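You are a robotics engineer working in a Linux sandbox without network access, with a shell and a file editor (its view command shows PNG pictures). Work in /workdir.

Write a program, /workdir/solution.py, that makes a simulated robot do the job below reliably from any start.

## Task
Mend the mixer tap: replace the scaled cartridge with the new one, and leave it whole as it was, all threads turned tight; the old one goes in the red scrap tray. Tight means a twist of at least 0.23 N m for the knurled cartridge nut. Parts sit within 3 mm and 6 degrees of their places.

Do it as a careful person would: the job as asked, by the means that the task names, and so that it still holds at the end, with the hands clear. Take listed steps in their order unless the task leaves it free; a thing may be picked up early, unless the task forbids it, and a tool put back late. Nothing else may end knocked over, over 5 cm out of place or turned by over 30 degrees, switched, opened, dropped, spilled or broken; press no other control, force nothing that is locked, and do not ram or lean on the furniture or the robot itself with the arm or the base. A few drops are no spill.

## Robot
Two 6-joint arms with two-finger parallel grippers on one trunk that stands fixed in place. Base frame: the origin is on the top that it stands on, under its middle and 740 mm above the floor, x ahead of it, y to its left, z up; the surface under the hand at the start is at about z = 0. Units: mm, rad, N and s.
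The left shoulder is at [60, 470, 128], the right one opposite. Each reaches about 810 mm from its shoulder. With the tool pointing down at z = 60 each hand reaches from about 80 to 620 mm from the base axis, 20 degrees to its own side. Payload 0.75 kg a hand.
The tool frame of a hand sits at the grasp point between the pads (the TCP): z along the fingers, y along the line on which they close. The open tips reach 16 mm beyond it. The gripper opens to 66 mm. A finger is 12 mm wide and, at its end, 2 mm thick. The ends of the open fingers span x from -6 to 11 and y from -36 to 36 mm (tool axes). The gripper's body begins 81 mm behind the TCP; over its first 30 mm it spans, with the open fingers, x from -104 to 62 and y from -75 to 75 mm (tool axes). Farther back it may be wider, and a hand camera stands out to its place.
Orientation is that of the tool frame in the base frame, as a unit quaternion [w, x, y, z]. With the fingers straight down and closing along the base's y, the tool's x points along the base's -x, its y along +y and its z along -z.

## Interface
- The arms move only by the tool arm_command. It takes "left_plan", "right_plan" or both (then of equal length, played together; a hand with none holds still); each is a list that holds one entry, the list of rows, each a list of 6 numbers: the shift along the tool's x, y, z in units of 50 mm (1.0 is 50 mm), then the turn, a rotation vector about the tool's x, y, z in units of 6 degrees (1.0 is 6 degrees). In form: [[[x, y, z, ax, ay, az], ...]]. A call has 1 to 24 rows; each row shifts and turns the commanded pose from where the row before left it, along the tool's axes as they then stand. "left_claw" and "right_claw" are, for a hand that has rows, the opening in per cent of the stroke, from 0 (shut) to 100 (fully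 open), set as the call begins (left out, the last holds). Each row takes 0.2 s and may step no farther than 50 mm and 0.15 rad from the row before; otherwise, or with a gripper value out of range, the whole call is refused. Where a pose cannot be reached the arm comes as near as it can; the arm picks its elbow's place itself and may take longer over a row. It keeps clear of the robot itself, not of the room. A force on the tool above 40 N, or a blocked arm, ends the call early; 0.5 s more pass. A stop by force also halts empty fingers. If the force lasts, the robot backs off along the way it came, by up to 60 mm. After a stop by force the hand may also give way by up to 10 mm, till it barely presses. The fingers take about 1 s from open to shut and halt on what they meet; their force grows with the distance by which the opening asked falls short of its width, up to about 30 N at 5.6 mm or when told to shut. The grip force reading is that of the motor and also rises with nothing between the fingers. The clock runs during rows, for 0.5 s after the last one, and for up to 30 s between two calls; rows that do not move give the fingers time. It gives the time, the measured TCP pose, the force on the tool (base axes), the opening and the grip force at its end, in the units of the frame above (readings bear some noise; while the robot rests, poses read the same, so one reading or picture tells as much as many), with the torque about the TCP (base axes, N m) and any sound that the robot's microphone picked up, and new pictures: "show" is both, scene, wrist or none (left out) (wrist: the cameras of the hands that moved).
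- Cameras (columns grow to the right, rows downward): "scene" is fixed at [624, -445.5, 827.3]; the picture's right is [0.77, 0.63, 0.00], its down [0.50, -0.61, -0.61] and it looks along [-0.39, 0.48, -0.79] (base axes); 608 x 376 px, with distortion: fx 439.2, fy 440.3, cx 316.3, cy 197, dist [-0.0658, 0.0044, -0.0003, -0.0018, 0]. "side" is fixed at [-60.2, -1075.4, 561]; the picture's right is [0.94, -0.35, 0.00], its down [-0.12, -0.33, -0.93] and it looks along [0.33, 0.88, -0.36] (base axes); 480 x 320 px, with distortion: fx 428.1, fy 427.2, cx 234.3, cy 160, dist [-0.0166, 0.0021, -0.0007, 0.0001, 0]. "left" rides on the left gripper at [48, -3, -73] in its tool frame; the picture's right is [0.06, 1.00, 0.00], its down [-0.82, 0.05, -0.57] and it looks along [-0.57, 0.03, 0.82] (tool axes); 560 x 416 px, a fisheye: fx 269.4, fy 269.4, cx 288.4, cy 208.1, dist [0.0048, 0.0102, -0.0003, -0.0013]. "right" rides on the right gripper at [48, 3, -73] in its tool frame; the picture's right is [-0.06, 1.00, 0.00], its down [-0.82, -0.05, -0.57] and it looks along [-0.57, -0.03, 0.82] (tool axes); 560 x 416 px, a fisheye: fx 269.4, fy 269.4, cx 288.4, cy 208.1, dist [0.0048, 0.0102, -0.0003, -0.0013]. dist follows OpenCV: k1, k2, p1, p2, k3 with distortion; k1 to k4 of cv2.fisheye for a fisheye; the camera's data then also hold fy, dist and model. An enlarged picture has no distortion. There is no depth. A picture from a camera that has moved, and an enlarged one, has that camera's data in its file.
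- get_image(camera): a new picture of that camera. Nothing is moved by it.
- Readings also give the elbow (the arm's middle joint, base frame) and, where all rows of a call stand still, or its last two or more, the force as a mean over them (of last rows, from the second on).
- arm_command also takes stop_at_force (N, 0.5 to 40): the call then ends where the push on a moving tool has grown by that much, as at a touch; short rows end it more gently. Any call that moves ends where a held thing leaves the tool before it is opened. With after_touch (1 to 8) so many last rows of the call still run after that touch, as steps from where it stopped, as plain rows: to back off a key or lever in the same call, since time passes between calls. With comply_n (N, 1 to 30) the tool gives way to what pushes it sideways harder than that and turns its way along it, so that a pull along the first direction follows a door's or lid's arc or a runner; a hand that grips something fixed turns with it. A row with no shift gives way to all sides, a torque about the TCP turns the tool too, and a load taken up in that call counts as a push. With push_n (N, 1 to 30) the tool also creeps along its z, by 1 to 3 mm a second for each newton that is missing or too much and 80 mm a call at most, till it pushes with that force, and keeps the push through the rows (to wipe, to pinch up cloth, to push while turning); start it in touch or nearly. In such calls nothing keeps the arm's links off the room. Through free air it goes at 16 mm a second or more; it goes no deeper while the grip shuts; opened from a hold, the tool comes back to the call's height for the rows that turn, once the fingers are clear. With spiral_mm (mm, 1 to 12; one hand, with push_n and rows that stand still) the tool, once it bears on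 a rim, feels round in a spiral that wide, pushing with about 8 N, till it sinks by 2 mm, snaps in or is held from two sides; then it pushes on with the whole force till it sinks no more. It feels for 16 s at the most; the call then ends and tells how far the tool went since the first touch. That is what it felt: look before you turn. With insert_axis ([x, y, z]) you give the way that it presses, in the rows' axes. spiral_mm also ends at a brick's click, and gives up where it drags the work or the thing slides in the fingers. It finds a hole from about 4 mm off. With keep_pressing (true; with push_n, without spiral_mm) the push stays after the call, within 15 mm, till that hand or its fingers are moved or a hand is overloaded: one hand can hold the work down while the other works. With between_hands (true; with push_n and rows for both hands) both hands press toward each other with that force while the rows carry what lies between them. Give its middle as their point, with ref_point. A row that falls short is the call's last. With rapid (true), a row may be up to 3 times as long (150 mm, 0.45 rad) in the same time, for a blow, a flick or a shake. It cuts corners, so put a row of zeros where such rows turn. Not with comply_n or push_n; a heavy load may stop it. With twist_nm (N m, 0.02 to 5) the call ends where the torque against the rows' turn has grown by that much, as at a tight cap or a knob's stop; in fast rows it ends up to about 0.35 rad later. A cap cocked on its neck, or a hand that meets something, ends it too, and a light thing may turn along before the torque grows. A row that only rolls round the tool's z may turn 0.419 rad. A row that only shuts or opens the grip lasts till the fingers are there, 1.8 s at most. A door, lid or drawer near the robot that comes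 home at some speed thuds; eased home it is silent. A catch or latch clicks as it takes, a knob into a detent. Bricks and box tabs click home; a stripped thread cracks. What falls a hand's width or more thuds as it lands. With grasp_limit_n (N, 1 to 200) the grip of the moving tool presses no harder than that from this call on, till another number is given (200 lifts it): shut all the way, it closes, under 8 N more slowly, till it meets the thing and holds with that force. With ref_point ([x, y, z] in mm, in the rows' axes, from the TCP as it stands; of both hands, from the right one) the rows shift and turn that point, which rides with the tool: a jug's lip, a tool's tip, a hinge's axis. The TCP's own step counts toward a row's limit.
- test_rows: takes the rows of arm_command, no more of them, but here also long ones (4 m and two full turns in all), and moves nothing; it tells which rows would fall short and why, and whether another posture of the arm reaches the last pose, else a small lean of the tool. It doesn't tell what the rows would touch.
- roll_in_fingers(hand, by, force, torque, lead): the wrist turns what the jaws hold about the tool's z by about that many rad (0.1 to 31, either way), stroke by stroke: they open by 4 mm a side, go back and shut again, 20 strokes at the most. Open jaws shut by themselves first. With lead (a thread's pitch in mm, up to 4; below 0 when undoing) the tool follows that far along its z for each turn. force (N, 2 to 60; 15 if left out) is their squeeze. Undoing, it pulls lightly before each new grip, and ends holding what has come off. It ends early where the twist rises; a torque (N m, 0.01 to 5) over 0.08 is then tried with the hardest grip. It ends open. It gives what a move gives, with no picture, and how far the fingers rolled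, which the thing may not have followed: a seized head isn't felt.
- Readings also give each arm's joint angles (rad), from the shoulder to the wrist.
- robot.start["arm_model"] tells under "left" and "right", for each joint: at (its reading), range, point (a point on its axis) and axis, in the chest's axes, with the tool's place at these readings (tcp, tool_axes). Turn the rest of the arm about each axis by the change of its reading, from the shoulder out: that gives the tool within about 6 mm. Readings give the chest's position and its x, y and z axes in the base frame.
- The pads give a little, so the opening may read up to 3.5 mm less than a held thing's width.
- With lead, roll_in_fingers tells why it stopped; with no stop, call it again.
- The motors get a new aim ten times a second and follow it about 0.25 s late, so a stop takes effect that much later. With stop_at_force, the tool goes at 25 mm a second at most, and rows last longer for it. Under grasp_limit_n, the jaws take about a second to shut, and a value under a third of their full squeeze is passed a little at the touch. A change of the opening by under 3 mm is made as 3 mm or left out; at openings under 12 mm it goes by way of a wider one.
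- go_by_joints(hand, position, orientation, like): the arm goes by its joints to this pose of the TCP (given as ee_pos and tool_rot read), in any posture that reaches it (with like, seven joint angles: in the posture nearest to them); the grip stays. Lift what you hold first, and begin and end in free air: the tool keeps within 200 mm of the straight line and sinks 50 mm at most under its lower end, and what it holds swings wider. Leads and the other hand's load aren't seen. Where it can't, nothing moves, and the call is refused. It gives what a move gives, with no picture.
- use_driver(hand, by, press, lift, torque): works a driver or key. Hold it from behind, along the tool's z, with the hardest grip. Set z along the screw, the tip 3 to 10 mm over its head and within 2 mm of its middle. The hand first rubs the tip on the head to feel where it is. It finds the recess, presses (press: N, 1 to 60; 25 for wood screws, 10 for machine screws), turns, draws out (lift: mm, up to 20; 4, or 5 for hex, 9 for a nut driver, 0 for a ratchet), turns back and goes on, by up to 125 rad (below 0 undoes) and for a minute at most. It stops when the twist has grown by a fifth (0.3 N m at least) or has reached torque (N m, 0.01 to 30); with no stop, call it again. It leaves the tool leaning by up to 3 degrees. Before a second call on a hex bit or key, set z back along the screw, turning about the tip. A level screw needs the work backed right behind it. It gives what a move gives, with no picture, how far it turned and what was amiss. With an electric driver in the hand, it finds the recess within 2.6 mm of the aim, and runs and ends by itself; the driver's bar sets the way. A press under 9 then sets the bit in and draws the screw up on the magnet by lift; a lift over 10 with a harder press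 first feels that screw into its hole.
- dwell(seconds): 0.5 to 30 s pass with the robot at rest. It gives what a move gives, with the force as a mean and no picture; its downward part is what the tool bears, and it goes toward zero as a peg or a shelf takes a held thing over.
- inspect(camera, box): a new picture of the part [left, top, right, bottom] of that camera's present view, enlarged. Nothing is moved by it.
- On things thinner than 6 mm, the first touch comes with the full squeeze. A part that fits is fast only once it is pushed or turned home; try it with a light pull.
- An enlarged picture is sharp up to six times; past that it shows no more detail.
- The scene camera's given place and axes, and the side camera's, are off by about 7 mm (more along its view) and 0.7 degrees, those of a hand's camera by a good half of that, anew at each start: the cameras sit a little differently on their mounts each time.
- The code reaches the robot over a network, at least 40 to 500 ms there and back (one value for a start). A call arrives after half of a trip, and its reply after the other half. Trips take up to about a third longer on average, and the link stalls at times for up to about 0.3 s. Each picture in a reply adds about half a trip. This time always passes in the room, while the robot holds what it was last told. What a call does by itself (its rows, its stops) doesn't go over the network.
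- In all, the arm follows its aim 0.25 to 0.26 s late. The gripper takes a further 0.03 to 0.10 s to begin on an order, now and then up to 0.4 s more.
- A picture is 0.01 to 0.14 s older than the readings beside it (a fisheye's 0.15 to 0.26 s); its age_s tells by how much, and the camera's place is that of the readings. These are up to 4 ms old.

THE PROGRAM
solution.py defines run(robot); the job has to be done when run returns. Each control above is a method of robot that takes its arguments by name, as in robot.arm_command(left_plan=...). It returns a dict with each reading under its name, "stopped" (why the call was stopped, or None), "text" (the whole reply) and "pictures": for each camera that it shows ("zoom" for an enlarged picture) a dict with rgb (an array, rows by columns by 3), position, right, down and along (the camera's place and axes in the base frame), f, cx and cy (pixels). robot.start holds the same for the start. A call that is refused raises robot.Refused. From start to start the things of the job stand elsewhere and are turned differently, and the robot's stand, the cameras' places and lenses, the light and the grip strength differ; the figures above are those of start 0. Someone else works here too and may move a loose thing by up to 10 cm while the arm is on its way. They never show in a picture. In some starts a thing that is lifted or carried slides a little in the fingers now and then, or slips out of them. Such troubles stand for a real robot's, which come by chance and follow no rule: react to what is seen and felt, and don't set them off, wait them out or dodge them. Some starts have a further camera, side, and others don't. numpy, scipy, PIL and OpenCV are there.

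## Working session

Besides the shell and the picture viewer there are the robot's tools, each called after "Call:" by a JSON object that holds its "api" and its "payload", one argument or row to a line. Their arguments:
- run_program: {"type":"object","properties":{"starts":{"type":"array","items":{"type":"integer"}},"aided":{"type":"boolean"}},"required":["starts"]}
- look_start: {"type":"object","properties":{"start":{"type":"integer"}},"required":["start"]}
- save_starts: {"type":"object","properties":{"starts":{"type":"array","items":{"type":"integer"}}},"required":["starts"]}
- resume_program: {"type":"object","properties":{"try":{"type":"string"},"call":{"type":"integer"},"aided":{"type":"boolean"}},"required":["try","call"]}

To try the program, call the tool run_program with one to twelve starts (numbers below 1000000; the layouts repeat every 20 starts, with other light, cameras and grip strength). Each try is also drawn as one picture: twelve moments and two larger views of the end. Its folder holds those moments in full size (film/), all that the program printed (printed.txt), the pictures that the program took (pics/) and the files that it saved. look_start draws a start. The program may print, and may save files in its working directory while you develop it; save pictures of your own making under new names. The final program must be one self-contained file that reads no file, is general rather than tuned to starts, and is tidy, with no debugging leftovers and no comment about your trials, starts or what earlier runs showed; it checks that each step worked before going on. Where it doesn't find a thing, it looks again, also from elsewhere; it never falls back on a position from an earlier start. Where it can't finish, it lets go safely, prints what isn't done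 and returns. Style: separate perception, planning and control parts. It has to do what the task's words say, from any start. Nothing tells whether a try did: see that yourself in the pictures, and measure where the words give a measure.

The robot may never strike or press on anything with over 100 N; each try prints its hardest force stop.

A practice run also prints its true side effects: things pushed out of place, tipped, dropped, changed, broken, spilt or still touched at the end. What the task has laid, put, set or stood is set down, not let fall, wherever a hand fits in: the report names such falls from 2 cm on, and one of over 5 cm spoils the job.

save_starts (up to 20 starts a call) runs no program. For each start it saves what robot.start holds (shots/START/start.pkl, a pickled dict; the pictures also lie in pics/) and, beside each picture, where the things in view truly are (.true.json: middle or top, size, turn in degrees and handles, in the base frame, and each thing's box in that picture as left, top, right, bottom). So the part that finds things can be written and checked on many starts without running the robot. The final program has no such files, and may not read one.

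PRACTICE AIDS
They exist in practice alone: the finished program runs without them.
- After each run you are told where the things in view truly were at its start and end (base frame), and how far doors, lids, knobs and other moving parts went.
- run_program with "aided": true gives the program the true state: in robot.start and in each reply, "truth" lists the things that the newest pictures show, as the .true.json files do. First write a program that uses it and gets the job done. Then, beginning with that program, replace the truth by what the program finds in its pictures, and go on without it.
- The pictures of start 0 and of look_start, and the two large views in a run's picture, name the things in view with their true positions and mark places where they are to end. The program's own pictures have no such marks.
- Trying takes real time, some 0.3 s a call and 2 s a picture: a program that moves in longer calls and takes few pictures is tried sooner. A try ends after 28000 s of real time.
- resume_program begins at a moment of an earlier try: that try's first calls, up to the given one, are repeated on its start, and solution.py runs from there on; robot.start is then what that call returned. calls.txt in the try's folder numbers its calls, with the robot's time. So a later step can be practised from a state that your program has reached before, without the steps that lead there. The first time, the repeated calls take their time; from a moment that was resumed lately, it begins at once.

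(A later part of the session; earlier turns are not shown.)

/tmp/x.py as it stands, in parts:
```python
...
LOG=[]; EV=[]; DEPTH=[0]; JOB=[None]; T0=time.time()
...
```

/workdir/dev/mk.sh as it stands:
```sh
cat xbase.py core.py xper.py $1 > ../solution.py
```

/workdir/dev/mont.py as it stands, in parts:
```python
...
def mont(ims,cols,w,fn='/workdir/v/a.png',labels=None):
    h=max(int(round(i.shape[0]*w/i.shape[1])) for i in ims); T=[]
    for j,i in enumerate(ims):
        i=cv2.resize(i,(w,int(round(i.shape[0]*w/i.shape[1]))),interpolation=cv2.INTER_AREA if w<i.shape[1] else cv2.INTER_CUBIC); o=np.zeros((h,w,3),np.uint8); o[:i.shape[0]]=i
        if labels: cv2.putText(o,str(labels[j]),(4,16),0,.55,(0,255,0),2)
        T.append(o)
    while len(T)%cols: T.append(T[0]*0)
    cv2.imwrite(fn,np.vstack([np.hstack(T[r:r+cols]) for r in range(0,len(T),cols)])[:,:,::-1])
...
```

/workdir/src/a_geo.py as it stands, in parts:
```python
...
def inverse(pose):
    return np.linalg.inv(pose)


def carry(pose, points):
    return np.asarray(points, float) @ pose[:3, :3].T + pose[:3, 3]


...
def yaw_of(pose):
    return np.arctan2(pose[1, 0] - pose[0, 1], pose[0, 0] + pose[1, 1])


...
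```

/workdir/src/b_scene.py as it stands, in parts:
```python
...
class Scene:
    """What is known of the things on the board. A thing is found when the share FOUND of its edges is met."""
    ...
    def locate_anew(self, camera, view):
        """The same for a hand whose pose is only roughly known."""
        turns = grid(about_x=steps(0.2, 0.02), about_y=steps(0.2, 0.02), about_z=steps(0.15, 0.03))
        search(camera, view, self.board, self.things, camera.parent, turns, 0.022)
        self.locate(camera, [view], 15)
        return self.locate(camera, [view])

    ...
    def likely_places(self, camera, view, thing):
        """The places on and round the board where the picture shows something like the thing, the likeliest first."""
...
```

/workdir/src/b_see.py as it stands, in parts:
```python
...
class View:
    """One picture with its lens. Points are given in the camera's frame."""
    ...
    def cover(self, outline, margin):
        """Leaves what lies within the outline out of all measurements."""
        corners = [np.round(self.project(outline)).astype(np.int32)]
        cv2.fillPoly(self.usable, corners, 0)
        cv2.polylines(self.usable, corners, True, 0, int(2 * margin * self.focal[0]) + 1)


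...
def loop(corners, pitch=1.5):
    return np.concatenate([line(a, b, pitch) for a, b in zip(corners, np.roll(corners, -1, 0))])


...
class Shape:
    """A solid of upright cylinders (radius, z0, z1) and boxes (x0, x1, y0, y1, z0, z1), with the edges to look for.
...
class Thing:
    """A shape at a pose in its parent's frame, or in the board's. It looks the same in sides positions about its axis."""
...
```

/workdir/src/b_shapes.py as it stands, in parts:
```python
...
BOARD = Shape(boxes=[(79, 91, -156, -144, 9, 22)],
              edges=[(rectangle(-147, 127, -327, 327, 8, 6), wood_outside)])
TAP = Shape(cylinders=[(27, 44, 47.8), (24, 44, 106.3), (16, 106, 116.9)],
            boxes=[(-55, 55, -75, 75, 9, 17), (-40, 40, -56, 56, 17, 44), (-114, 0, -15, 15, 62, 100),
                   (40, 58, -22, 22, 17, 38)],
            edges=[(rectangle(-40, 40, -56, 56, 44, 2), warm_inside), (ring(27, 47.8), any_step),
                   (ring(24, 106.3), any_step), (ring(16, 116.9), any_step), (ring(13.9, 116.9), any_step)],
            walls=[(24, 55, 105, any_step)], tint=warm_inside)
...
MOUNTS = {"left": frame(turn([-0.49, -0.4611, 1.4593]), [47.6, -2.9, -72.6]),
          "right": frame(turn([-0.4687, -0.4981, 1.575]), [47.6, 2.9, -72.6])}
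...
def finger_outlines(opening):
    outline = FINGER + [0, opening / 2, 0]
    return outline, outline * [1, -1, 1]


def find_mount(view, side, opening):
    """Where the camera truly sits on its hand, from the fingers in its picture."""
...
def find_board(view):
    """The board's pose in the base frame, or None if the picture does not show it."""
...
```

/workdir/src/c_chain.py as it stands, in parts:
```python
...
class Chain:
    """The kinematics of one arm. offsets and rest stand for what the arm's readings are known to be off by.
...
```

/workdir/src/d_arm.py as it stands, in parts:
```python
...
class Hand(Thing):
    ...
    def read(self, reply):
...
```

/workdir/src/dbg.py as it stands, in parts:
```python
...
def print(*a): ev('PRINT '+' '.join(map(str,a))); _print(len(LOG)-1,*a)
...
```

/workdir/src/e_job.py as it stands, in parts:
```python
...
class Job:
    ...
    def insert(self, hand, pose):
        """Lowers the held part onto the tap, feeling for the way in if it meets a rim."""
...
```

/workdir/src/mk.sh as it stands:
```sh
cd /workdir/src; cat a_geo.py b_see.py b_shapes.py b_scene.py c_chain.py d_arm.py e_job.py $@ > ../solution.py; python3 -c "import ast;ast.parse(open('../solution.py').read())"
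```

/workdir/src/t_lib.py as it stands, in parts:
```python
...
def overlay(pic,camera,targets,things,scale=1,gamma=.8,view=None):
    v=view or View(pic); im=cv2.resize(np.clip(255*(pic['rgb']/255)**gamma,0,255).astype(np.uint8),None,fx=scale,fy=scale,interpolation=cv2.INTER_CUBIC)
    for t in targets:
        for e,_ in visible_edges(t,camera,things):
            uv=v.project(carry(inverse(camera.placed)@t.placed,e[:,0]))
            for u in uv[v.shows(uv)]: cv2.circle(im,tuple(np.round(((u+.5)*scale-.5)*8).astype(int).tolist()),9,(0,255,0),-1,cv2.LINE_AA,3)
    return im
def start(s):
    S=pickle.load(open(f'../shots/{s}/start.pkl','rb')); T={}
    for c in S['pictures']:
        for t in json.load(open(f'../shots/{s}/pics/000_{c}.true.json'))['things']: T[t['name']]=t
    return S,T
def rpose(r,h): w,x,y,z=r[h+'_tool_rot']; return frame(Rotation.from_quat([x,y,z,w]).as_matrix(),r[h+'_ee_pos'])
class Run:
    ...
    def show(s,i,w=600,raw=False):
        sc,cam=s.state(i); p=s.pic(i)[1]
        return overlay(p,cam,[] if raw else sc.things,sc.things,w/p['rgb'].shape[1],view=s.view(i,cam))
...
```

```bash
cd /workdir/src; for s in 68 70; do sed -n '/pick(lever/,/Trouble/p' ../runs/034_start$s/trace.txt | head -16 | cut -c1-240; echo; done; grep -n "heard\|PRINT" ../runs/034_start70/trace.txt | head -12 | cut -c1-200;  grep -n "heard\|PRINT" ../runs/034_start68/trace.txt | head -5 | cut -c1-200
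```

```text
6   pick(lever)
6     approach(left hand,lever,[ 0.6 -0.4 23. ])
9       travel(left hand,[ -0.2   0.1 208. ],64) miss [ 1.2  1.   2.6 -0.1 -0.4  0. ] q [ 0.99  0.51  0.93 -0.1   1.5   0.46]
12       locate W b 0.97/162 t 0.82/296 d[ 0.1 -0.5 -1.2 -0.1  0.3 -0. ] tap [ 0.3 -0.2] -0.1
12       measure lever 0.72 [  0.6  -0.2 144.8] y-0 t0.3 d[ 0.3 -0.1 -0.2 -0.3  0.2  0. ]
14       creep [  1.2  -0.6 185.7] True: 1.4/16/0.9 1.6/3/0.7 0.6/-1/1.2
16       locate z b 0.90/28 t 0.89/119 d[-0.   0.  -0.1 -0.   0.1  0.1] tap [ 0.3 -0.2] -0.1
16       measure lever 0.82 [  0.7  -0.3 144.7] y-0 t0.2 d[ 0.1 -0.  -0.   0.1 -0.2  0.1]
19       creep [  1.3  -0.6 167.7] True: 0.9/16/1.3 0.2/11/1.4 0.8/7/1.6 0.4/-1/1.7
20     set_fingers(0) -> 39.1 at [ -2.4  -3.4 166.1]
21     bear(6) [ -2.4  -3.4 166.2] F-7
22       !! heard: pop | stopped in row 1 (left hand): the held thing left the tool; the commanded pose is now the measured one
22 PRINT Trouble: the lever slipped out of the fingers

6   pick(lever)
6     approach(left hand,lever,[-0.4  0.2 23. ])
9       travel(left hand,[ -0.5   0.3 208. ],64) miss [ 1.   1.1  1.6 -0.2 -0.3  0.2] q [ 1.18  0.53  0.95 -0.31  1.4   0.64]
12       locate W b 0.75/93 t 0.62/178 d[-6.3  0.5 -2.7  0.9 -0.4  0.5] tap [-1.3 -2.8] -0.5
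12       measure lever 0.79 [ -2.5  -3.7 146.5] y0 t0.5 d[-1.2 -1.   1.5  0.4 -0.3  0.5]
13       creep [ -2.9  -3.5 187.4] True: 5.5/15/1.3 0.6/-0/0.2
15       locate z b 0.81/22 t 0.52/66 d[ 0.2  0.6 -0.   0.   0.2 -0. ] tap [-1.3 -2.8] -0.5
15       measure lever 0.83 [ -2.   -3.  146.1] y-0 t0.2 d[ 0.5  0.7 -0.3 -0.4  0.1 -0.2]
19       creep [ -2.4  -2.8 169.1] True: 0.5/17/0.3 0.4/13/0.4 0.3/6/0.6 0.2/2/0.5 0.3/-0/0.5
20     set_fingers(0) -> 38.3 at [ -7.1  -7.4 166.3]
21     bear(6) [ -6.   -6.  166.8] F-11
22       !! stopped in row 1 (left hand): the held thing left the tool; the commanded pose is now the measured one
22 PRINT Trouble: the lever slipped out of the fingers
27   pick(lever)
27     approach(left hand,lever,[-0.4  0.2 23. ])
28       travel(left hand,[  1.5  -7.6 208. ],64) miss [-0.6 -0.6 -1.2 -0.3 -0.1  0.3] q [ 1.18  0.59  0.83 -0.32  1.45  0.63]

34:22 PRINT Trouble: the lever slipped out of the fingers
63:31 PRINT Trouble: the lever is not where it was
95:54 PRINT Trouble: the lever slipped out of the fingers
130:73       !! heard: pop | stopped in row 1 (left hand): the force on the tool passed its limit at 40 N (the readings are from after the stop); the commanded pose is now the measured one
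293:290 PRINT Trouble: the old cartridge is not where it was put
318:310 PRINT Trouble: the fingers did not close squarely on the new cartridge
338:329 PRINT Trouble: the fingers did not close squarely on the new cartridge
358:349 PRINT Trouble: the fingers did not close squarely on the new cartridge
378:369 PRINT Trouble: the fingers did not close squarely on the new cartridge
389:378 PRINT Trouble: the new cartridge is not where it was
418:398 PRINT Trouble: the fingers did not close squarely on the new cartridge
419:398 PRINT Giving up: too many tries. Not done: fitting the new cartridge, putting the nut on, tightening the nut, putting the cover on, putting the lever on, pressing the lever home
33:22       !! heard: pop | stopped in row 1 (left hand): the held thing left the tool; the commanded pose is now the measured one
34:22 PRINT Trouble: the lever slipped out of the fingers
335:142 PRINT Trouble: the nut is not to be seen on the tap
435:271 PRINT Trouble: the old cartridge has shifted in the fingers
482:312 PRINT Trouble: the old cartridge has shifted in the fingers
```

```bash
cd /workdir/src; cat > t13.py <<'E'
# offline regression test of the start-up perception on the saved starts
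from t_lib import *
from multiprocessing import Pool
def one(s):
    S,T=start(s); tap=np.array(T['grey work board']['centre'])+[10,0,-11]; b=find_board(View(S['pictures']['scene'])); bad=[]; ranks={}
    for h in('left','right'):
        sc=Scene(); v=View(S['pictures'][h]); m=find_mount(v,h,66)
        if m is None or np.allclose(m,MOUNTS[h]): bad.append(h+' mount'); continue
        for f in finger_outlines(66): v.cover(carry(inverse(m),loop(f,3)[:,0]),.012)
        hand=Thing('hand',Shape(),inverse(b)@rpose(S,h)); cam=Thing('cam',Shape(),m,hand); f=sc.locate_anew(cam,v)
        if f[sc.board][0]<.6 or f[sc.tap][0]<.5: bad.append(f'{h} locate {f[sc.board][0]:.2f} {f[sc.tap][0]:.2f}')
        for th,n in((sc.tray,'red scrap tray'),(sc.new,'new cartridge')):
            p=np.array(T[n]['centre'])-tap; r=next((k for k,q in enumerate(sc.likely_places(cam,v,th)) if np.hypot(*(q-p)[:2])<(42 if th is sc.tray else 25)),9)
            ranks.setdefault(n,[]).append(r)
    return s,bad,ranks
res=Pool(2).map(one,range(40))
print('bad',[(s,b) for s,b,_ in res if b])
for n in('red scrap tray','new cartridge'): print(n,' '.join(''.join(map(str,r[n])) for _,_,r in res))
E
time python3 t13.py; sh mk.sh dbg.py
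```

```text
bad [(16, ['right locate 0.99 0.49']), (37, ['right locate 1.00 0.00'])]
red scrap tray 00 00 01 00 00 01 22 00 01 00 00 09 00 02 09 00 02 00 09 00 01 00 00 00 00 00 00 00 90 00 00 09 00 00 09 00 00 00 09 00
new cartridge 09 09 09 09 09 09 09 99 09 09 09 09 09 19 09 99 09 09 19 09 09 09 09 09 09 09 09 99 09 09 09 09 09 99 09 99 09 09 19 09
real	0m34.206s
user	1m3.308s
sys	0m3.044s
```

Call:
{"api": "run_program", "payload": {
  "starts": [72,73,74,75,76,77,78,79,80,81,82,83]
}}

```text
start 72: the program ran to its end; ended at 768 s after 538 calls; force stops 0; side effects: none; picture: runs/035_start72/film.png
truly, at the start (base frame, mm): new cartridge middle [375.0, 217.0, 38.0], turned 170.0 degrees; cartridge cover middle [320.0, 30.0, 124.0], turned -90.0 degrees; mixer lever middle [291.0, 30.0, 156.0], turned -90.0 degrees; mixer scrap top [255.0, -175.0, 13.0], turned -90.0 degrees; basin mixer tap middle [292.0, 30.0, 63.0], turned -90.0 degrees; red scrap tray middle [255.0, -175.0, 20.0], turned -90.0 degrees; grey work board middle [310.0, 30.0, 11.0], turned -90.0 degrees; tap leaflet middle [578.0, 24.0, 133.0], turned -89.0 degrees
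truly, at the end (base frame, mm): new cartridge middle [322.0, 32.0, 130.0], turned 1.0 degrees; cartridge cover middle [321.0, 32.0, 124.0], turned -92.0 degrees; mixer lever middle [292.0, 31.0, 156.0], turned -87.0 degrees; scaled cartridge middle [256.0, -174.0, 42.0], turned -120.0 degrees; mixer scrap top [255.0, -174.0, 13.0], turned -90.0 degrees; red scrap tray middle [255.0, -174.0, 20.0], turned -90.0 degrees; basin mixer tap middle [293.0, 32.0, 63.0], turned -89.0 degrees
422 Trouble: the cover does not sit in its place
535 The tap is mended.
calls 539 pics 93 clock 768.1 real 1097 cpu 26

start 73: the program ran to its end; ended at 765 s after 511 calls; force stops 0; side effects: none; picture: runs/035_start73/film.png
truly, at the start (base frame, mm): new cartridge middle [410.0, 56.0, 38.0], turned 136.0 degrees; cartridge cover middle [320.0, 30.0, 124.0], turned -90.0 degrees; mixer lever middle [291.0, 30.0, 156.0], turned -90.0 degrees; mixer scrap top [255.0, -175.0, 13.0], turned -90.0 degrees; basin mixer tap middle [292.0, 30.0, 63.0], turned -90.0 degrees; red scrap tray middle [255.0, -175.0, 20.0], turned -90.0 degrees; grey work board middle [310.0, 30.0, 11.0], turned -90.0 degrees; tap leaflet middle [581.0, 38.0, 133.0], turned -90.0 degrees
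truly, at the end (base frame, mm): new cartridge middle [320.0, 32.0, 130.0], turned 91.0 degrees; cartridge cover middle [320.0, 32.0, 124.0], turned -89.0 degrees; mixer lever middle [291.0, 32.0, 156.0], turned -89.0 degrees; scaled cartridge middle [255.0, -177.0, 42.0], turned -120.0 degrees; mixer scrap top [255.0, -174.0, 13.0], turned -90.0 degrees; red scrap tray middle [255.0, -174.0, 20.0], turned -90.0 degrees
235 Trouble: the new cartridge has moved
508 The tap is mended.
calls 512 pics 89 clock 764.9 real 1114 cpu 25

start 74: the program ran to its end; ended at 855 s after 563 calls; force stops 0; side effects: none; picture: runs/035_start74/film.png
truly, at the start (base frame, mm): new cartridge middle [196.0, 178.0, 38.0], turned -100.0 degrees; cartridge cover middle [220.0, -20.0, 124.0], turned -90.0 degrees; mixer lever middle [191.0, -20.0, 156.0], turned -90.0 degrees; mixer scrap top [155.0, -225.0, 13.0], turned -90.0 degrees; basin mixer tap middle [192.0, -20.0, 63.0], turned -90.0 degrees; tap leaflet middle [481.0, 21.0, 133.0], turned -91.0 degrees; grey work board middle [210.0, -20.0, 11.0], turned -90.0 degrees; red scrap tray middle [155.0, -225.0, 20.0], turned -90.0 degrees
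truly, at the end (base frame, mm): new cartridge middle [223.0, -22.0, 130.0], turned 177.0 degrees; cartridge cover middle [223.0, -22.0, 124.0], turned -94.0 degrees; mixer lever middle [194.0, -21.0, 156.0], turned -93.0 degrees; scaled cartridge middle [154.0, -226.0, 42.0], turned 120.0 degrees; mixer scrap top [155.0, -225.0, 13.0], turned -90.0 degrees; red scrap tray middle [155.0, -225.0, 20.0], turned -90.0 degrees
445 Trouble: the lever is not where it was
474 Trouble: the lever has shifted in the fingers
560 The tap is mended.
calls 564 pics 99 clock 854.7 real 1207 cpu 38

start 75: the program ran to its end; ended at 747 s after 506 calls; force stops 1, the hardest at 40 N; side effects: none; picture: runs/035_start75/film.png
truly, at the start (base frame, mm): new cartridge middle [415.0, -1.0, 38.0], turned 121.0 degrees; cartridge cover middle [320.0, 30.0, 124.0], turned -90.0 degrees; mixer lever middle [291.0, 30.0, 156.0], turned -90.0 degrees; mixer scrap top [255.0, -175.0, 13.0], turned -90.0 degrees; basin mixer tap middle [292.0, 30.0, 63.0], turned -90.0 degrees; red scrap tray middle [255.0, -175.0, 20.0], turned -90.0 degrees; grey work board middle [310.0, 30.0, 11.0], turned -90.0 degrees; tap leaflet middle [585.0, 49.0, 133.0], turned -92.0 degrees
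truly, at the end (base frame, mm): cartridge cover middle [325.0, 34.0, 124.0], turned -86.0 degrees; mixer lever middle [297.0, 33.0, 156.0], turned -86.0 degrees; scaled cartridge middle [259.0, -176.0, 42.0], turned -120.0 degrees; mixer scrap top [255.0, -175.0, 13.0], turned -90.0 degrees; red scrap tray middle [255.0, -175.0, 20.0], turned -90.0 degrees; basin mixer tap middle [297.0, 34.0, 63.0], turned -87.0 degrees; tap leaflet middle [585.0, 49.0, 133.0], turned -92.0 degrees
25 Trouble: the lever was held up as it was lifted
503 The tap is mended.
calls 507 pics 87 clock 746.6 real 1102 cpu 33

start 76: the program ran to its end; ended at 777 s after 496 calls; force stops 0; side effects: none; picture: runs/035_start76/film.png
truly, at the start (base frame, mm): new cartridge middle [317.0, 202.0, 38.0], turned -78.0 degrees; cartridge cover middle [320.0, 30.0, 124.0], turned -90.0 degrees; mixer lever middle [291.0, 30.0, 156.0], turned -90.0 degrees; mixer scrap top [255.0, -175.0, 13.0], turned -90.0 degrees; red scrap tray middle [255.0, -175.0, 20.0], turned -90.0 degrees; basin mixer tap middle [292.0, 30.0, 63.0], turned -90.0 degrees; grey work board middle [310.0, 30.0, 11.0], turned -90.0 degrees; tap leaflet middle [591.0, 32.0, 133.0], turned -90.0 degrees
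truly, at the end (base frame, mm): cartridge cover middle [319.0, 31.0, 124.0], turned -90.0 degrees; mixer lever middle [291.0, 32.0, 156.0], turned -92.0 degrees; scaled cartridge middle [254.0, -175.0, 42.0], turned -120.0 degrees; mixer scrap top [255.0, -174.0, 13.0], turned -90.0 degrees; red scrap tray middle [255.0, -174.0, 20.0], turned -90.0 degrees
493 The tap is mended.
calls 497 pics 86 clock 776.8 real 1095 cpu 24

start 77: the program ran to its end; ended at 644 s after 487 calls; force stops 0; side effects: none; picture: runs/035_start77/film.png
truly, at the start (base frame, mm): new cartridge middle [338.0, 257.0, 38.0], turned 165.0 degrees; cartridge cover middle [320.0, 80.0, 124.0], turned -90.0 degrees; mixer lever middle [291.0, 80.0, 156.0], turned -90.0 degrees; mixer scrap top [255.0, -125.0, 13.0], turned -90.0 degrees; basin mixer tap middle [292.0, 80.0, 63.0], turned -90.0 degrees; grey work board middle [310.0, 80.0, 11.0], turned -90.0 degrees; tap leaflet middle [598.0, 111.0, 133.0], turned -91.0 degrees
truly, at the end (base frame, mm): new cartridge middle [320.0, 80.0, 130.0], turned 89.0 degrees; cartridge cover middle [319.0, 80.0, 124.0], turned -88.0 degrees; mixer lever middle [291.0, 81.0, 156.0], turned -90.0 degrees; scaled cartridge middle [255.0, -104.0, 42.0], turned -150.0 degrees; mixer scrap top [255.0, -125.0, 13.0], turned -90.0 degrees; basin mixer tap middle [291.0, 81.0, 63.0], turned -90.0 degrees; tap leaflet middle [598.0, 111.0, 133.0], turned -91.0 degrees; red scrap tray middle [255.0, -125.0, 20.0], turned -90.0 degrees; grey work board middle [310.0, 80.0, 11.0], turned -90.0 degrees
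484 The tap is mended.
calls 488 pics 86 clock 644.0 real 983 cpu 24

start 78: the program ran to its end; ended at 722 s after 502 calls; force stops 0; side effects: none; picture: runs/035_start78/film.png
truly, at the start (base frame, mm): new cartridge middle [171.0, 96.0, 38.0], turned 135.0 degrees; cartridge cover middle [220.0, -20.0, 124.0], turned -90.0 degrees; mixer lever middle [191.0, -20.0, 156.0], turned -90.0 degrees; mixer scrap top [155.0, -225.0, 13.0], turned -90.0 degrees; basin mixer tap middle [192.0, -20.0, 63.0], turned -90.0 degrees; tap leaflet middle [483.0, -51.0, 133.0], turned -90.0 degrees; red scrap tray middle [155.0, -225.0, 20.0], turned -90.0 degrees; grey work board middle [210.0, -20.0, 11.0], turned -90.0 degrees
truly, at the end (base frame, mm): new cartridge middle [226.0, -26.0, 130.0], turned 83.0 degrees; cartridge cover middle [226.0, -27.0, 124.0], turned -96.0 degrees; mixer lever middle [198.0, -23.0, 156.0], turned -97.0 degrees; scaled cartridge middle [157.0, -226.0, 42.0], turned 29.0 degrees; mixer scrap top [155.0, -225.0, 13.0], turned -90.0 degrees; red scrap tray middle [155.0, -225.0, 20.0], turned -90.0 degrees; tap leaflet middle [483.0, -51.0, 133.0], turned -90.0 degrees
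499 The tap is mended.
calls 503 pics 86 clock 722.2 real 1057 cpu 24

start 79: the program ran to its end; ended at 166 s after 121 calls; force stops 0; side effects: none; picture: runs/035_start79/film.png
truly, at the start (base frame, mm): new cartridge middle [372.0, 190.0, 38.0], turned 88.0 degrees; cartridge cover middle [370.0, -20.0, 124.0], turned -90.0 degrees; mixer lever middle [341.0, -20.0, 156.0], turned -90.0 degrees; mixer scrap top [305.0, -225.0, 13.0], turned -90.0 degrees; basin mixer tap middle [342.0, -20.0, 63.0], turned -90.0 degrees; red scrap tray middle [305.0, -225.0, 20.0], turned -90.0 degrees; grey work board middle [360.0, -20.0, 11.0], turned -90.0 degrees; tap leaflet middle [633.0, -36.0, 133.0], turned -91.0 degrees
truly, at the end (base frame, mm): new cartridge middle [372.0, 190.0, 38.0], turned 88.0 degrees; cartridge cover middle [429.0, -260.0, 26.0], turned -90.0 degrees; knurled cartridge nut middle [370.0, -20.0, 121.0], turned -90.0 degrees; mixer lever middle [300.0, 260.0, 20.0], turned -90.0 degrees; scaled cartridge middle [370.0, -20.0, 130.0], turned -90.0 degrees; mixer scrap top [305.0, -225.0, 13.0], turned -90.0 degrees; red scrap tray middle [305.0, -225.0, 20.0], turned -90.0 degrees
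93 Trouble: the left hand cannot reach its goal
98 Trouble: the left hand cannot reach its goal
103 Trouble: the left hand cannot reach its goal
108 Trouble: the left hand cannot reach its goal
113 Trouble: the left hand cannot reach its goal
118 Trouble: the left hand cannot reach its goal
118 Giving up: too many tries. Not done: taking the nut off, scrapping the old cartridge, fitting the new cartridge, putting the nut on, tightening the nut, putting the cover on, putting the lever on, pressing the lever home
calls 122 pics 29 clock 166.4 real 243 cpu 10

start 80: the program ran to its end; ended at 785 s after 525 calls; force stops 0; side effects: none; picture: runs/035_start80/film.png
truly, at the start (base frame, mm): new cartridge middle [387.0, 181.0, 38.0], turned 24.0 degrees; cartridge cover middle [370.0, -20.0, 124.0], turned -90.0 degrees; mixer lever middle [341.0, -20.0, 156.0], turned -90.0 degrees; mixer scrap top [305.0, -225.0, 13.0], turned -90.0 degrees; red scrap tray middle [305.0, -225.0, 20.0], turned -90.0 degrees; basin mixer tap middle [342.0, -20.0, 63.0], turned -90.0 degrees; grey work board middle [360.0, -20.0, 11.0], turned -90.0 degrees; tap leaflet middle [639.0, -6.0, 133.0], turned -90.0 degrees
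truly, at the end (base frame, mm): new cartridge middle [371.0, -22.0, 130.0], turned -93.0 degrees; cartridge cover middle [372.0, -22.0, 124.0], turned -93.0 degrees; knurled cartridge nut middle [372.0, -22.0, 121.0], turned 60.0 degrees; mixer lever middle [343.0, -20.0, 156.0], turned -95.0 degrees; scaled cartridge middle [305.0, -224.0, 42.0], turned -119.0 degrees; mixer scrap top [305.0, -225.0, 13.0], turned -90.0 degrees; red scrap tray middle [305.0, -225.0, 20.0], turned -90.0 degrees; basin mixer tap middle [343.0, -21.0, 63.0], turned -92.0 degrees
522 The tap is mended.
calls 526 pics 86 clock 784.9 real 1132 cpu 25

start 81: the program ran to its end; ended at 705 s after 504 calls; force stops 0; side effects: none; picture: runs/035_start81/film.png
truly, at the start (base frame, mm): new cartridge middle [359.0, 194.0, 38.0], turned -32.0 degrees; cartridge cover middle [320.0, 30.0, 124.0], turned -90.0 degrees; mixer lever middle [291.0, 30.0, 156.0], turned -90.0 degrees; mixer scrap top [255.0, -175.0, 13.0], turned -90.0 degrees; basin mixer tap middle [292.0, 30.0, 63.0], turned -90.0 degrees; red scrap tray middle [255.0, -175.0, 20.0], turned -90.0 degrees; grey work board middle [310.0, 30.0, 11.0], turned -90.0 degrees; tap leaflet middle [579.0, -10.0, 133.0], turned -90.0 degrees
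truly, at the end (base frame, mm): new cartridge middle [324.0, 36.0, 130.0], turned -175.0 degrees; cartridge cover middle [324.0, 35.0, 124.0], turned -84.0 degrees; mixer lever middle [295.0, 34.0, 156.0], turned -86.0 degrees; scaled cartridge middle [255.0, -175.0, 42.0], turned -121.0 degrees; mixer scrap top [255.0, -174.0, 13.0], turned -90.0 degrees; red scrap tray middle [255.0, -174.0, 20.0], turned -90.0 degrees
501 The tap is mended.
calls 505 pics 86 clock 704.6 real 1028 cpu 25

start 82: the program ran to its end; ended at 817 s after 502 calls; force stops 0; side effects: none; picture: runs/035_start82/film.png
truly, at the start (base frame, mm): new cartridge middle [357.0, 95.0, 38.0], turned -152.0 degrees; cartridge cover middle [370.0, -20.0, 124.0], turned -90.0 degrees; mixer lever middle [341.0, -20.0, 156.0], turned -90.0 degrees; mixer scrap top [305.0, -225.0, 13.0], turned -90.0 degrees; basin mixer tap middle [342.0, -20.0, 63.0], turned -90.0 degrees; red scrap tray middle [305.0, -225.0, 20.0], turned -90.0 degrees; grey work board middle [360.0, -20.0, 11.0], turned -90.0 degrees; tap leaflet middle [612.0, -2.0, 133.0], turned -90.0 degrees
truly, at the end (base frame, mm): new cartridge middle [377.0, -27.0, 130.0], turned 172.0 degrees; cartridge cover middle [377.0, -26.0, 124.0], turned -96.0 degrees; knurled cartridge nut middle [377.0, -27.0, 121.0], turned 58.0 degrees; mixer lever middle [348.0, -23.0, 156.0], turned -97.0 degrees; scaled cartridge middle [303.0, -226.0, 42.0], turned -150.0 degrees; mixer scrap top [305.0, -226.0, 13.0], turned -90.0 degrees; red scrap tray middle [305.0, -226.0, 20.0], turned -90.0 degrees; basin mixer tap middle [349.0, -23.0, 63.0], turned -97.0 degrees
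499 The tap is mended.
calls 503 pics 86 clock 817.3 real 1125 cpu 26

start 83: the program ran to its end; ended at 240 s after 117 calls; force stops 2, the hardest at 44 N; side effects: none; picture: runs/035_start83/film.png
truly, at the start (base frame, mm): new cartridge middle [301.0, 169.0, 38.0], turned 121.0 degrees; cartridge cover middle [270.0, 30.0, 124.0], turned -90.0 degrees; mixer lever middle [241.0, 30.0, 156.0], turned -90.0 degrees; mixer scrap top [205.0, -175.0, 13.0], turned -90.0 degrees; basin mixer tap middle [242.0, 30.0, 63.0], turned -90.0 degrees; red scrap tray middle [205.0, -175.0, 20.0], turned -90.0 degrees; grey work board middle [260.0, 30.0, 11.0], turned -90.0 degrees; tap leaflet middle [523.0, -12.0, 133.0], turned -89.0 degrees
truly, at the end (base frame, mm): new cartridge middle [302.0, 168.0, 38.0], turned 121.0 degrees; cartridge cover middle [271.0, 35.0, 124.0], turned -102.0 degrees; mixer lever middle [242.0, 41.0, 156.0], turned -101.0 degrees; mixer scrap top [205.0, -176.0, 13.0], turned -90.0 degrees; basin mixer tap middle [243.0, 41.0, 63.0], turned -101.0 degrees; red scrap tray middle [205.0, -176.0, 20.0], turned -90.0 degrees; grey work board middle [260.0, 29.0, 11.0], turned -90.0 degrees; tap leaflet middle [523.0, -12.0, 133.0], turned -89.0 degrees
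17 Trouble: the lever is not where it was
35 Trouble: the cover is not where it was
58 Trouble: the nut is not to be seen on the tap
68 Trouble: the nut is not to be seen on the tap
78 Trouble: the nut is not to be seen on the tap
88 Trouble: the nut is not to be seen on the tap
98 Trouble: the nut is not to be seen on the tap
110 Trouble: the nut is not to be seen on the tap
110 Giving up: too many tries. Not done: taking the nut off, scrapping the old cartridge, fitting the new cartridge, putting the nut on, tightening the nut, putting the cover on, putting the lever on, pressing the lever home
calls 118 pics 53 clock 239.9 real 473 cpu 67
```

```bash
cd /workdir/src; grep -n "unscrew" -A14 ../runs/035_start79/trace.txt | head -24 | cut -c1-200; echo; head -60 ../runs/035_start83/trace.txt | cut -c1-210
```

```text
69:86 unscrew()
70-90   travel(left hand,[  0.4  -0.2 200. ],66) miss [-1.2 -0.5  0.6  0.4  0.4  0.1] q [1.   0.84 0.36 0.   1.75 0.02]
71-93   locate W b 0.99/221 t 0.92/400 d[ 1.2 -0.2 -1.9  0.2  0.1 -0.2] tap [0.4 0.5] 0.1
72-93   measure nut 0.94 [  0.4   0.5 108.2] y0 t0.0 d[0.  0.  0.2 0.  0.  0. ]
73-93 PRINT Trouble: the left hand cannot reach its goal
74-93 recover()
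75-94   set_fingers(66) -> 64.2 at [  2.6  -0.2 197.4]
76:94 unscrew()
77-95   travel(left hand,[  0.4   0.5 200. ],66) miss [ 0.2 -0.5  5.6 -0.4 -0.   0.4] q [1.   0.82 0.4  0.   1.74 0.03]
78-98   locate W b 0.99/222 t 0.93/422 d[-0.2  0.1  0.  -0.1 -0.   0.1] tap [0.4 0.6] 0.1
79-98   measure nut 0.96 [  0.4   0.6 108.2] y0 t0.0 d[-0.   0.   0.1  0.   0.   0. ]
80-98 PRINT Trouble: the left hand cannot reach its goal
81-98 recover()
82-99   set_fingers(66) -> 64.2 at [ -0.2   1.3 195.9]
83:99 unscrew()
84-100   travel(left hand,[  0.4   0.6 200. ],66) miss [ 1.2 -0.2 -2.1  0.5  0.2 -0.1] q [1.   0.82 0.38 0.   1.75 0.03]
85-103   locate W b 0.97/219 t 0.94/418 d[ 0.3 -0.2  0.   0.1 -0.1 -0.1] tap [0.5 0.6] 0.1
86-103   measure nut 0.97 [  0.5   0.6 108.2] y0 t0.0 d[ 0. -0. -0.  0.  0.  0.]
87-103 PRINT Trouble: the left hand cannot reach its goal
88-103 recover()
89-104   set_fingers(66) -> 64.2 at [ -0.3   0.6 201. ]
90:104 unscrew()
91-105   travel(left hand,[  0.5   0.6 200. ],66) miss [ 0.6 -1.2  3.3 -0.4  0.1 -0.1] q [ 1.    0.82  0.39 -0.    1.75  0.03]
92-108   locate W b 0.98/220 t 0.93/426 d[-0.2  0.2 -0.1 -0.1  0.1 -0. ] tap [0.4 0.5] 0.1

0 survey()
0   locate W b 0.80/132 t 0.16/44 d[-5.8  3.2  8.3 -0.4 -0.7 -1.7] tap [-0.5  0. ] 0.0
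0   locate W b 0.81/135 t 0.16/42 d[-1.9  0.3  0.1 -0.  -0.3 -0. ] tap [0.7 0.4] 0.1
0   locate W b 0.61/90 t 0.15/43 d[2.7 0.2 3.5 0.2 1.4 0.6] tap [-0.4  0.1] 0.1
0   locate W b 0.61/91 t 0.16/45 d[-0.2 -0.2  0.3 -0.  -0.  -0. ] tap [-0.6  0. ] 0.1
0 seek(left hand,scrap tray)
2   locate W b 0.83/137 t 0.15/40 d[-0.7  0.5  0.9 -0.1 -0.1 -0. ] tap [0.4 0.1] 0.6
2   follow_tap(camera)
2     measure tap 0.44 [  6.4 -19.9   0. ] y1 t0.0 d[0. 0. 0. 0. 0. 0.]
2     measure tap 0.34 [ 18.7 -76.3   0. ] y41 t0.0 d[0. 0. 0. 0. 0. 0.]
2   = [0.4 0.1 0. ] y1 t0.0
3   measure scrap tray 0.22 [ -57. -229.    9.] y6 t0.0 d[0. 0. 0. 0. 0. 0.]
3   measure scrap tray 0.29 [ -55. -231.    9.] y0 t0.0 d[0. 0. 0. 0. 0. 0.]
3   measure scrap tray 0.38 [ -67. -221.    9.] y92 t0.0 d[0. 0. 0. 0. 0. 0.]
3   recognise(camera,scrap tray) [ -33. -195.   25.] False
4   measure scrap tray 0.40 [ -58. -230.    9.] y6 t0.0 d[0. 0. 0. 0. 0. 0.]
4   measure scrap tray 0.31 [ -56. -232.    9.] y0 t0.0 d[0. 0. 0. 0. 0. 0.]
4   measure scrap tray 0.34 [ -44. -220.    9.] y92 t0.0 d[0. 0. 0. 0. 0. 0.]
4   recognise(camera,scrap tray) [ -84. -192.   25.] False
5   measure scrap tray 0.21 [ 79. 342.   9.] y-92 t0.0 d[0. 0. 0. 0. 0. 0.]
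5   measure scrap tray 0.21 [ 65. 342.   9.] y86 t0.0 d[0. 0. 0. 0. 0. 0.]
5   measure scrap tray 0.21 [ 57. 340.   9.] y92 t0.0 d[0. 0. 0. 0. 0. 0.]
5   recognise(camera,scrap tray) [ 93. 306.  25.] False
5 seek(right hand,scrap tray)
7   locate W b 0.61/90 t 0.15/43 d[ 0.3  0.1  0.1  0.  -0.1  0. ] tap [-0.5  0.1] 0.6
7   follow_tap(camera)
7     measure tap 0.33 [19.5 14.1  0. ] y-17 t0.0 d[0. 0. 0. 0. 0. 0.]
7     measure tap 0.42 [ 11.7 -33.5   0. ] y-5 t0.0 d[0. 0. 0. 0. 0. 0.]
7   = [-0.5  0.1  0. ] y1 t0.0
8   measure scrap tray 0.57 [ -66.9 -231.1    9. ] y91 t0.0 d[-0.9  0.9  0.   0.   0.  -0.2]
8   measure scrap tray 0.45 [ -50. -230.    9.] y-86 t0.0 d[0. 0. 0. 0. 0. 0.]
8   measure scrap tray 0.70 [ -53.6 -243.6    9. ] y1 t0.0 d[-1.6 -1.6  0.   0.   0.   1.4]
8   recognise(camera,scrap tray) [ -30. -216.   25.] True
8 seek(left hand,new cartridge)
10   locate W b 0.85/141 t 0.15/39 d[-0.3  0.2  0.8  0.   0.   0.1] tap [0.2 0.3] 0.9
10   follow_tap(camera)
10     measure tap 0.52 [  5.8 -22.8   0. ] y3 t0.0 d[-0.4 -3.2  0.   0.   0.   1.7]
10     measure tap 0.39 [ 18.5 -76.    0. ] y41 t0.0 d[0. 0. 0. 0. 0. 0.]
10   = [0.2 0.3 0. ] y1 t0.0
11   measure new cartridge 0.72 [ 35.9 113.    9. ] y8 t0.0 d[-0.1  1.   0.   0.   0.   2.6]
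11   measure new cartridge 0.72 [ 35.9 113.1   9. ] y2 t0.0 d[-0.1 -0.9  0.   0.   0.   8.1]
11   measure new cartridge 0.71 [ 35.8 113.2   9. ] y-2 t0.0 d[-0.2 -0.8  0.   0.   0.   9.1]
11   measure new cartridge 0.31 [ 37.7 160.9  21.5] y-97 t90.0 d[0. 0. 0. 0. 0. 0.]
11   measure new cartridge 0.25 [ 20.2 158.   21.5] y-74 t90.0 d[0. 0. 0. 0. 0. 0.]
11   measure new cartridge 0.28 [  8.3 150.5  21.5] y-57 t90.0 d[0. 0. 0. 0. 0. 0.]
11   recognise(camera,new cartridge) [ 24. 114.  25.] True
11 move(lever)
11   pick(lever)
11     approach(left hand,lever,[ 2.6 -1.4 22.5])
14       travel(left hand,[  2.8  -1.1 207.5],64) miss [-0.2 -0.2  0.3 -0.5  0.  -0.1] q [ 1.14  0.21  1.4  -0.    1.49  0.73]
17       locate W b 0.05/9 t 0.19/74 d[ 0.9 -1.5 -2.9 -1.7 -0.3  0.1] tap [0.2 0.5] 1.1
17       locate W b 0.80/109 t 0.12/23 d[-2.3 -0.6  2.8  0.1  0.4  0.1] tap [-0.3  0.6] 2.2
17       locate W b 0.80/109 t 0.09/17 d[0.6 0.  0.2 0.  0.1 0. ] tap [-0.5  0.8] 2.5
17       follow_tap(camera)
17         measure tap 0.19 [-4.5 -7.2  0. ] y14 t0.0 d[0. 0. 0. 0. 0. 0.]
17         measure tap 0.63 [ 15. -40.   0.] y1 t0.0 d[ 0.3 -1.   0.   0.   0.  -1.8]
17       = [ 15. -40.   0.] y1 t0.0
17       locate W b 0.79/153 t 0.57/240 d[-0.2 -0.3 -1.   0.1  0.  -0.1] tap [ 14.6 -39.9] 0.7
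17       measure lever 0.25 [ 14.6 -39.9 145. ] y1 t0.0 d[0. 0. 0. 0. 0. 0.]
17 PRINT Trouble: the lever is not where it was
```

```bash
cd /workdir/src; cat > t14.py <<'E'
from t_lib import *
R=Run(sys.argv[1]); S=R.LOG[0][2]; P={c:dict(p,rgb=cv2.imdecode(p['rgb'],1)) for c,p in S['pictures'].items()}; ims=[]
for c in P:
    if c in('scene','side'):
        v=View(P[c]); b=find_board(v); print(c,None if b is None else (b[:3,3],57*yaw_of(b)))
        if b is not None:
            t=Thing('b',BOARD,b); tap=Thing('t',TAP,b); ims.append(overlay(P[c],Thing('c',Shape(),v.pose),[t,tap],[t,tap],1.3))
ims+=[R.show(2,780),R.show(7,780)]
mont(ims,2,780)
E
python3 t14.py 35_83
```

```text
scene (array([221.74,  92.89,   0.  ]), np.float64(-6.378470018009715))
side (array([267.95,  39.58,   0.  ]), np.float64(-0.4984193231933854))
```

View /workdir/v/a.png

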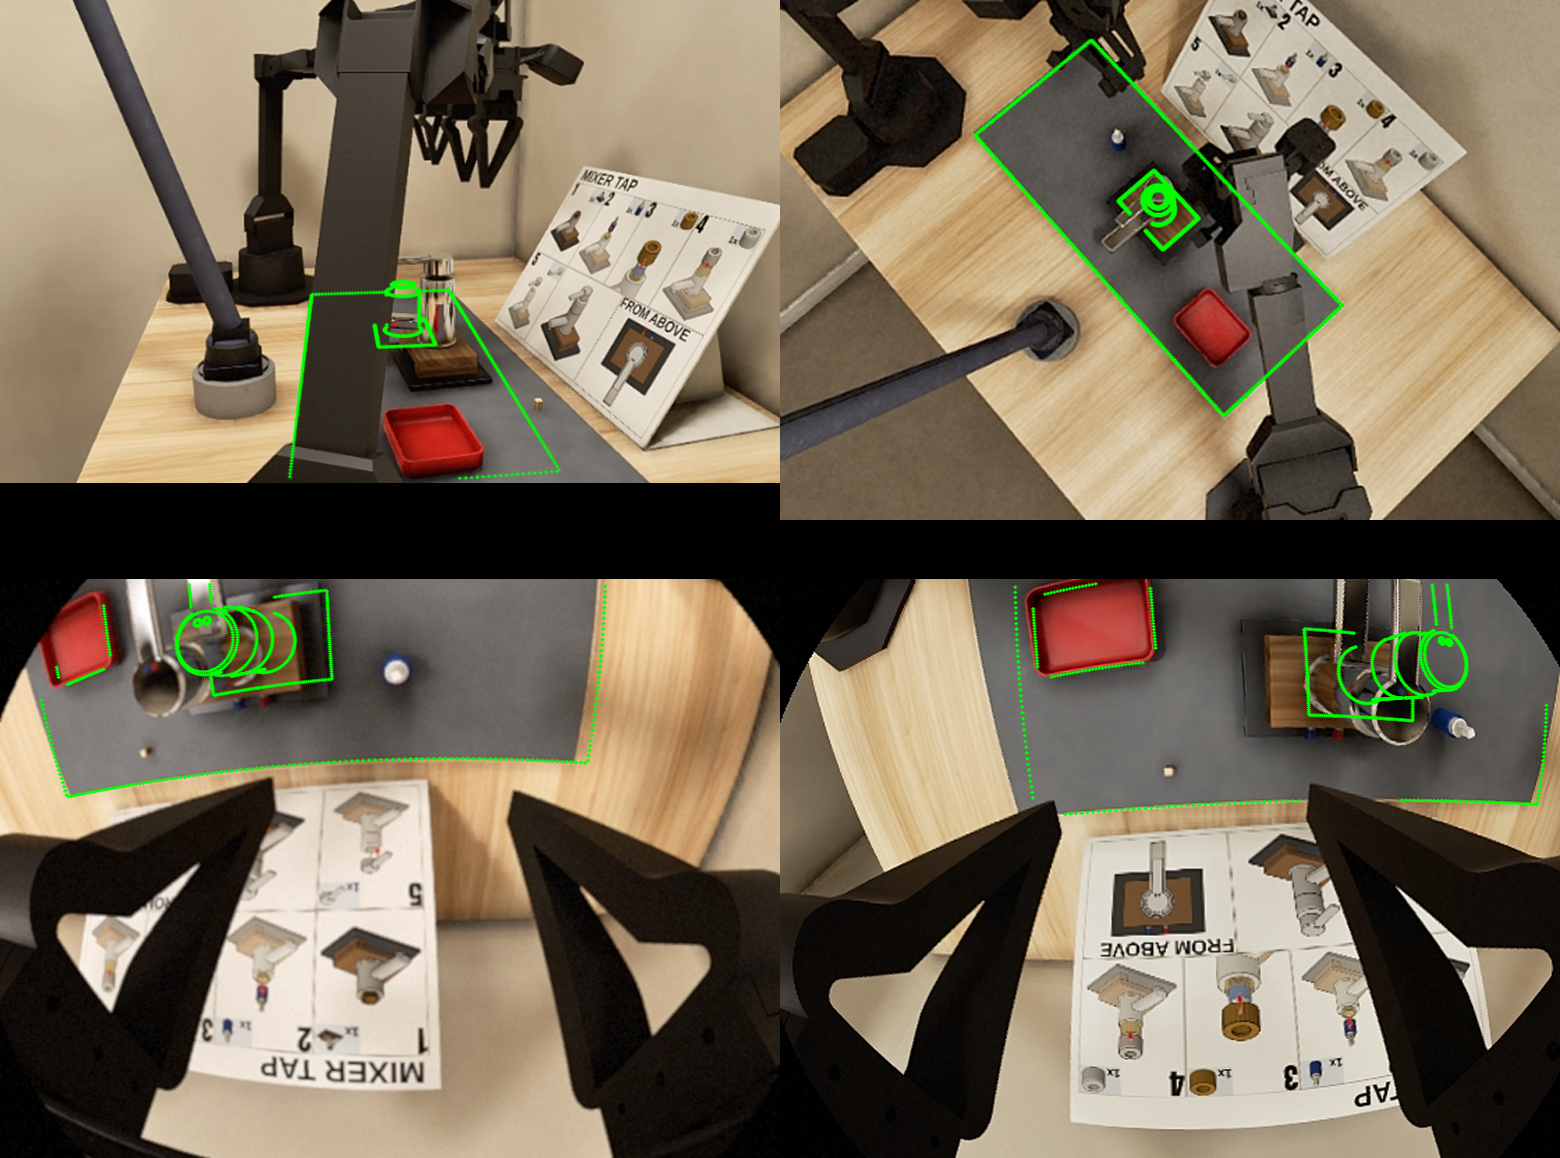

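```bash
cd /workdir/src; cat t8.py; sed -n 60,110p ../runs/035_start83/trace.txt | cut -c1-170 | grep -v "measure [a-z ]* 0\.[0-4]" | head -30; python3 - <<'E'
import sys; sys.path.insert(0,'.')
from t_lib import *
exec(open('c_chain.py').read())
for n in('35_79','35_80','35_82','32_59','35_72'):
    R=Run(n); S=R.LOG[0][2]
    print(n,S['chest position'],[Chain(S,h,np.eye(4)).points[0] for h in('left','right')], np.array(S['arm_model']['left']['range'])[Chain(S,'left',np.eye(4)).moving].ravel())
E
```

```text
from t_lib import *
exec(open('c_chain.py').read())
for s in (40,41,51,52,59):
    R=Run(f'32_{s}'); S=R.LOG[0][2]; T=R.truth(0); c=T['cartridge cover']['centre']; base=frame(position=[-c[0],-c[1],0])
    for side in('left','right'):
        class H: chain=Chain(S,side,base)
        sh=H.chain.points[0]; w=[]
        for off in ([0]*6,[0,.04,.04,0,.04,0],[0,-.04,-.04,0,-.04,0],[0,.04,-.04,0,.04,0],[0,-.04,.04,0,.04,0]):
            H.chain.offsets=np.array(off)
            m=[H.chain.solve(plan_view(H,p))[1] for p in grid([-190,-60,70],np.sign(sh[1])*np.array([0,100,250,330]))[:,:3]]
            w.append((round(H.chain.solve(pointing_down([sh[0]+330,sh[1]-40*np.sign(sh[1]),240]))[1],1),round(max(m),1)))
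        print(s,side,w)
17 PRINT Trouble: the lever is not where it was
17 recover()
18   set_fingers(66) -> 65.9 at [  2.2  -3.1 204.4]
18 seek_on_tap(left hand,lever)
19   travel(left hand,[ 14.6 -39.9 215. ]) miss [-0.1 -0.4 -0.5  0.2  0.1 -0.1] q [ 1.21  0.14  1.5  -0.15  1.16  0.25]
22   locate W b 0.63/133 t 0.46/136 d[-2.5 -0.5  3.3 -0.5  0.2 -1.3] tap [ 14.8 -39.7] 1.2
22   follow_tap(camera)
22   = [ 14.8 -39.7   0. ] y1 t0.0
22 seek(left hand,lever)
24   locate W b 0.69/90 t 0.60/87 d[-1.3 -0.5  1.4  0.1 -0.4  0.3] tap [ 14.4 -39.6] 0.7
25   recognise(camera,lever) [ -54. -138.   25.] False
26   recognise(camera,lever) [  -3. -135.   25.] False
35_79 [0.2, 0.0, 128.2] [array([ 60.2, 470. ,  80.2]), array([  60.2, -470. ,   80.2])] [-3.05  3.05 -1.82  1.22  0.03  3.11 -3.05  3.05 -1.83  2.2  -3.05  3.05]
35_80 [0.0, -0.0, 127.9] [array([ 60. , 470. ,  79.9]), array([  60. , -470. ,   79.9])] [-3.05  3.05 -1.82  1.22  0.03  3.11 -3.05  3.05 -1.83  2.2  -3.05  3.05]
35_82 [-0.1, 0.0, 127.8] [array([ 59.9, 470. ,  79.8]), array([  59.9, -470. ,   79.8])] [-3.05  3.05 -1.82  1.22  0.03  3.11 -3.05  3.05 -1.83  2.2  -3.05  3.05]
32_59 [-0.0, 0.0, 127.9] [array([ 60. , 470. ,  79.9]), array([  60. , -470. ,   79.9])] [-3.05  3.05 -1.82  1.22  0.03  3.11 -3.05  3.05 -1.83  2.2  -3.05  3.05]
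35_72 [0.2, 0.1, 127.8] [array([ 60.2, 470.1,  79.8]), array([  60.2, -469.9,   79.8])] [-3.05  3.05 -1.82  1.22  0.03  3.11 -3.05  3.05 -1.83  2.2  -3.05  3.05]
```

Call:
{"api": "save_starts", "payload": {
  "starts": [1000,1001,1002,1003,1004,1005,1006,1007,1008,1009,1010,1011,1012,1013,1014,1015,1016,1017,1018,1019]
}}

```text
shots/1000: start.pkl, pics/000_scene.true.json, pics/000_right.true.json, pics/000_left.true.json, pics/000_side.true.json
shots/1001: start.pkl, pics/000_scene.true.json, pics/000_right.true.json, pics/000_left.true.json, pics/000_side.true.json
shots/1002: start.pkl, pics/000_scene.true.json, pics/000_right.true.json, pics/000_left.true.json, pics/000_side.true.json
shots/1003: start.pkl, pics/000_scene.true.json, pics/000_right.true.json, pics/000_left.true.json, pics/000_side.true.json
shots/1004: start.pkl, pics/000_scene.true.json, pics/000_right.true.json, pics/000_left.true.json, pics/000_side.true.json
shots/1005: start.pkl, pics/000_scene.true.json, pics/000_right.true.json, pics/000_left.true.json, pics/000_side.true.json
shots/1006: start.pkl, pics/000_scene.true.json, pics/000_right.true.json, pics/000_left.true.json, pics/000_side.true.json
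shots/1007: start.pkl, pics/000_scene.true.json, pics/000_right.true.json, pics/000_left.true.json, pics/000_side.true.json
shots/1008: start.pkl, pics/000_scene.true.json, pics/000_right.true.json, pics/000_left.true.json, pics/000_side.true.json
shots/1009: start.pkl, pics/000_scene.true.json, pics/000_right.true.json, pics/000_left.true.json, pics/000_side.true.json
shots/1010: start.pkl, pics/000_scene.true.json, pics/000_right.true.json, pics/000_left.true.json, pics/000_side.true.json
shots/1011: start.pkl, pics/000_scene.true.json, pics/000_right.true.json, pics/000_left.true.json, pics/000_side.true.json
shots/1012: start.pkl, pics/000_scene.true.json, pics/000_right.true.json, pics/000_left.true.json, pics/000_side.true.json
shots/1013: start.pkl, pics/000_scene.true.json, pics/000_right.true.json, pics/000_left.true.json, pics/000_side.true.json
shots/1014: start.pkl, pics/000_scene.true.json, pics/000_right.true.json, pics/000_left.true.json, pics/000_side.true.json
shots/1015: start.pkl, pics/000_scene.true.json, pics/000_right.true.json, pics/000_left.true.json, pics/000_side.true.json
shots/1016: start.pkl, pics/000_scene.true.json, pics/000_right.true.json, pics/000_left.true.json, pics/000_side.true.json
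shots/1017: start.pkl, pics/000_scene.true.json, pics/000_right.true.json, pics/000_left.true.json, pics/000_side.true.json
shots/1018: start.pkl, pics/000_scene.true.json, pics/000_right.true.json, pics/000_left.true.json, pics/000_side.true.json
shots/1019: start.pkl, pics/000_scene.true.json, pics/000_right.true.json, pics/000_left.true.json, pics/000_side.true.json
```

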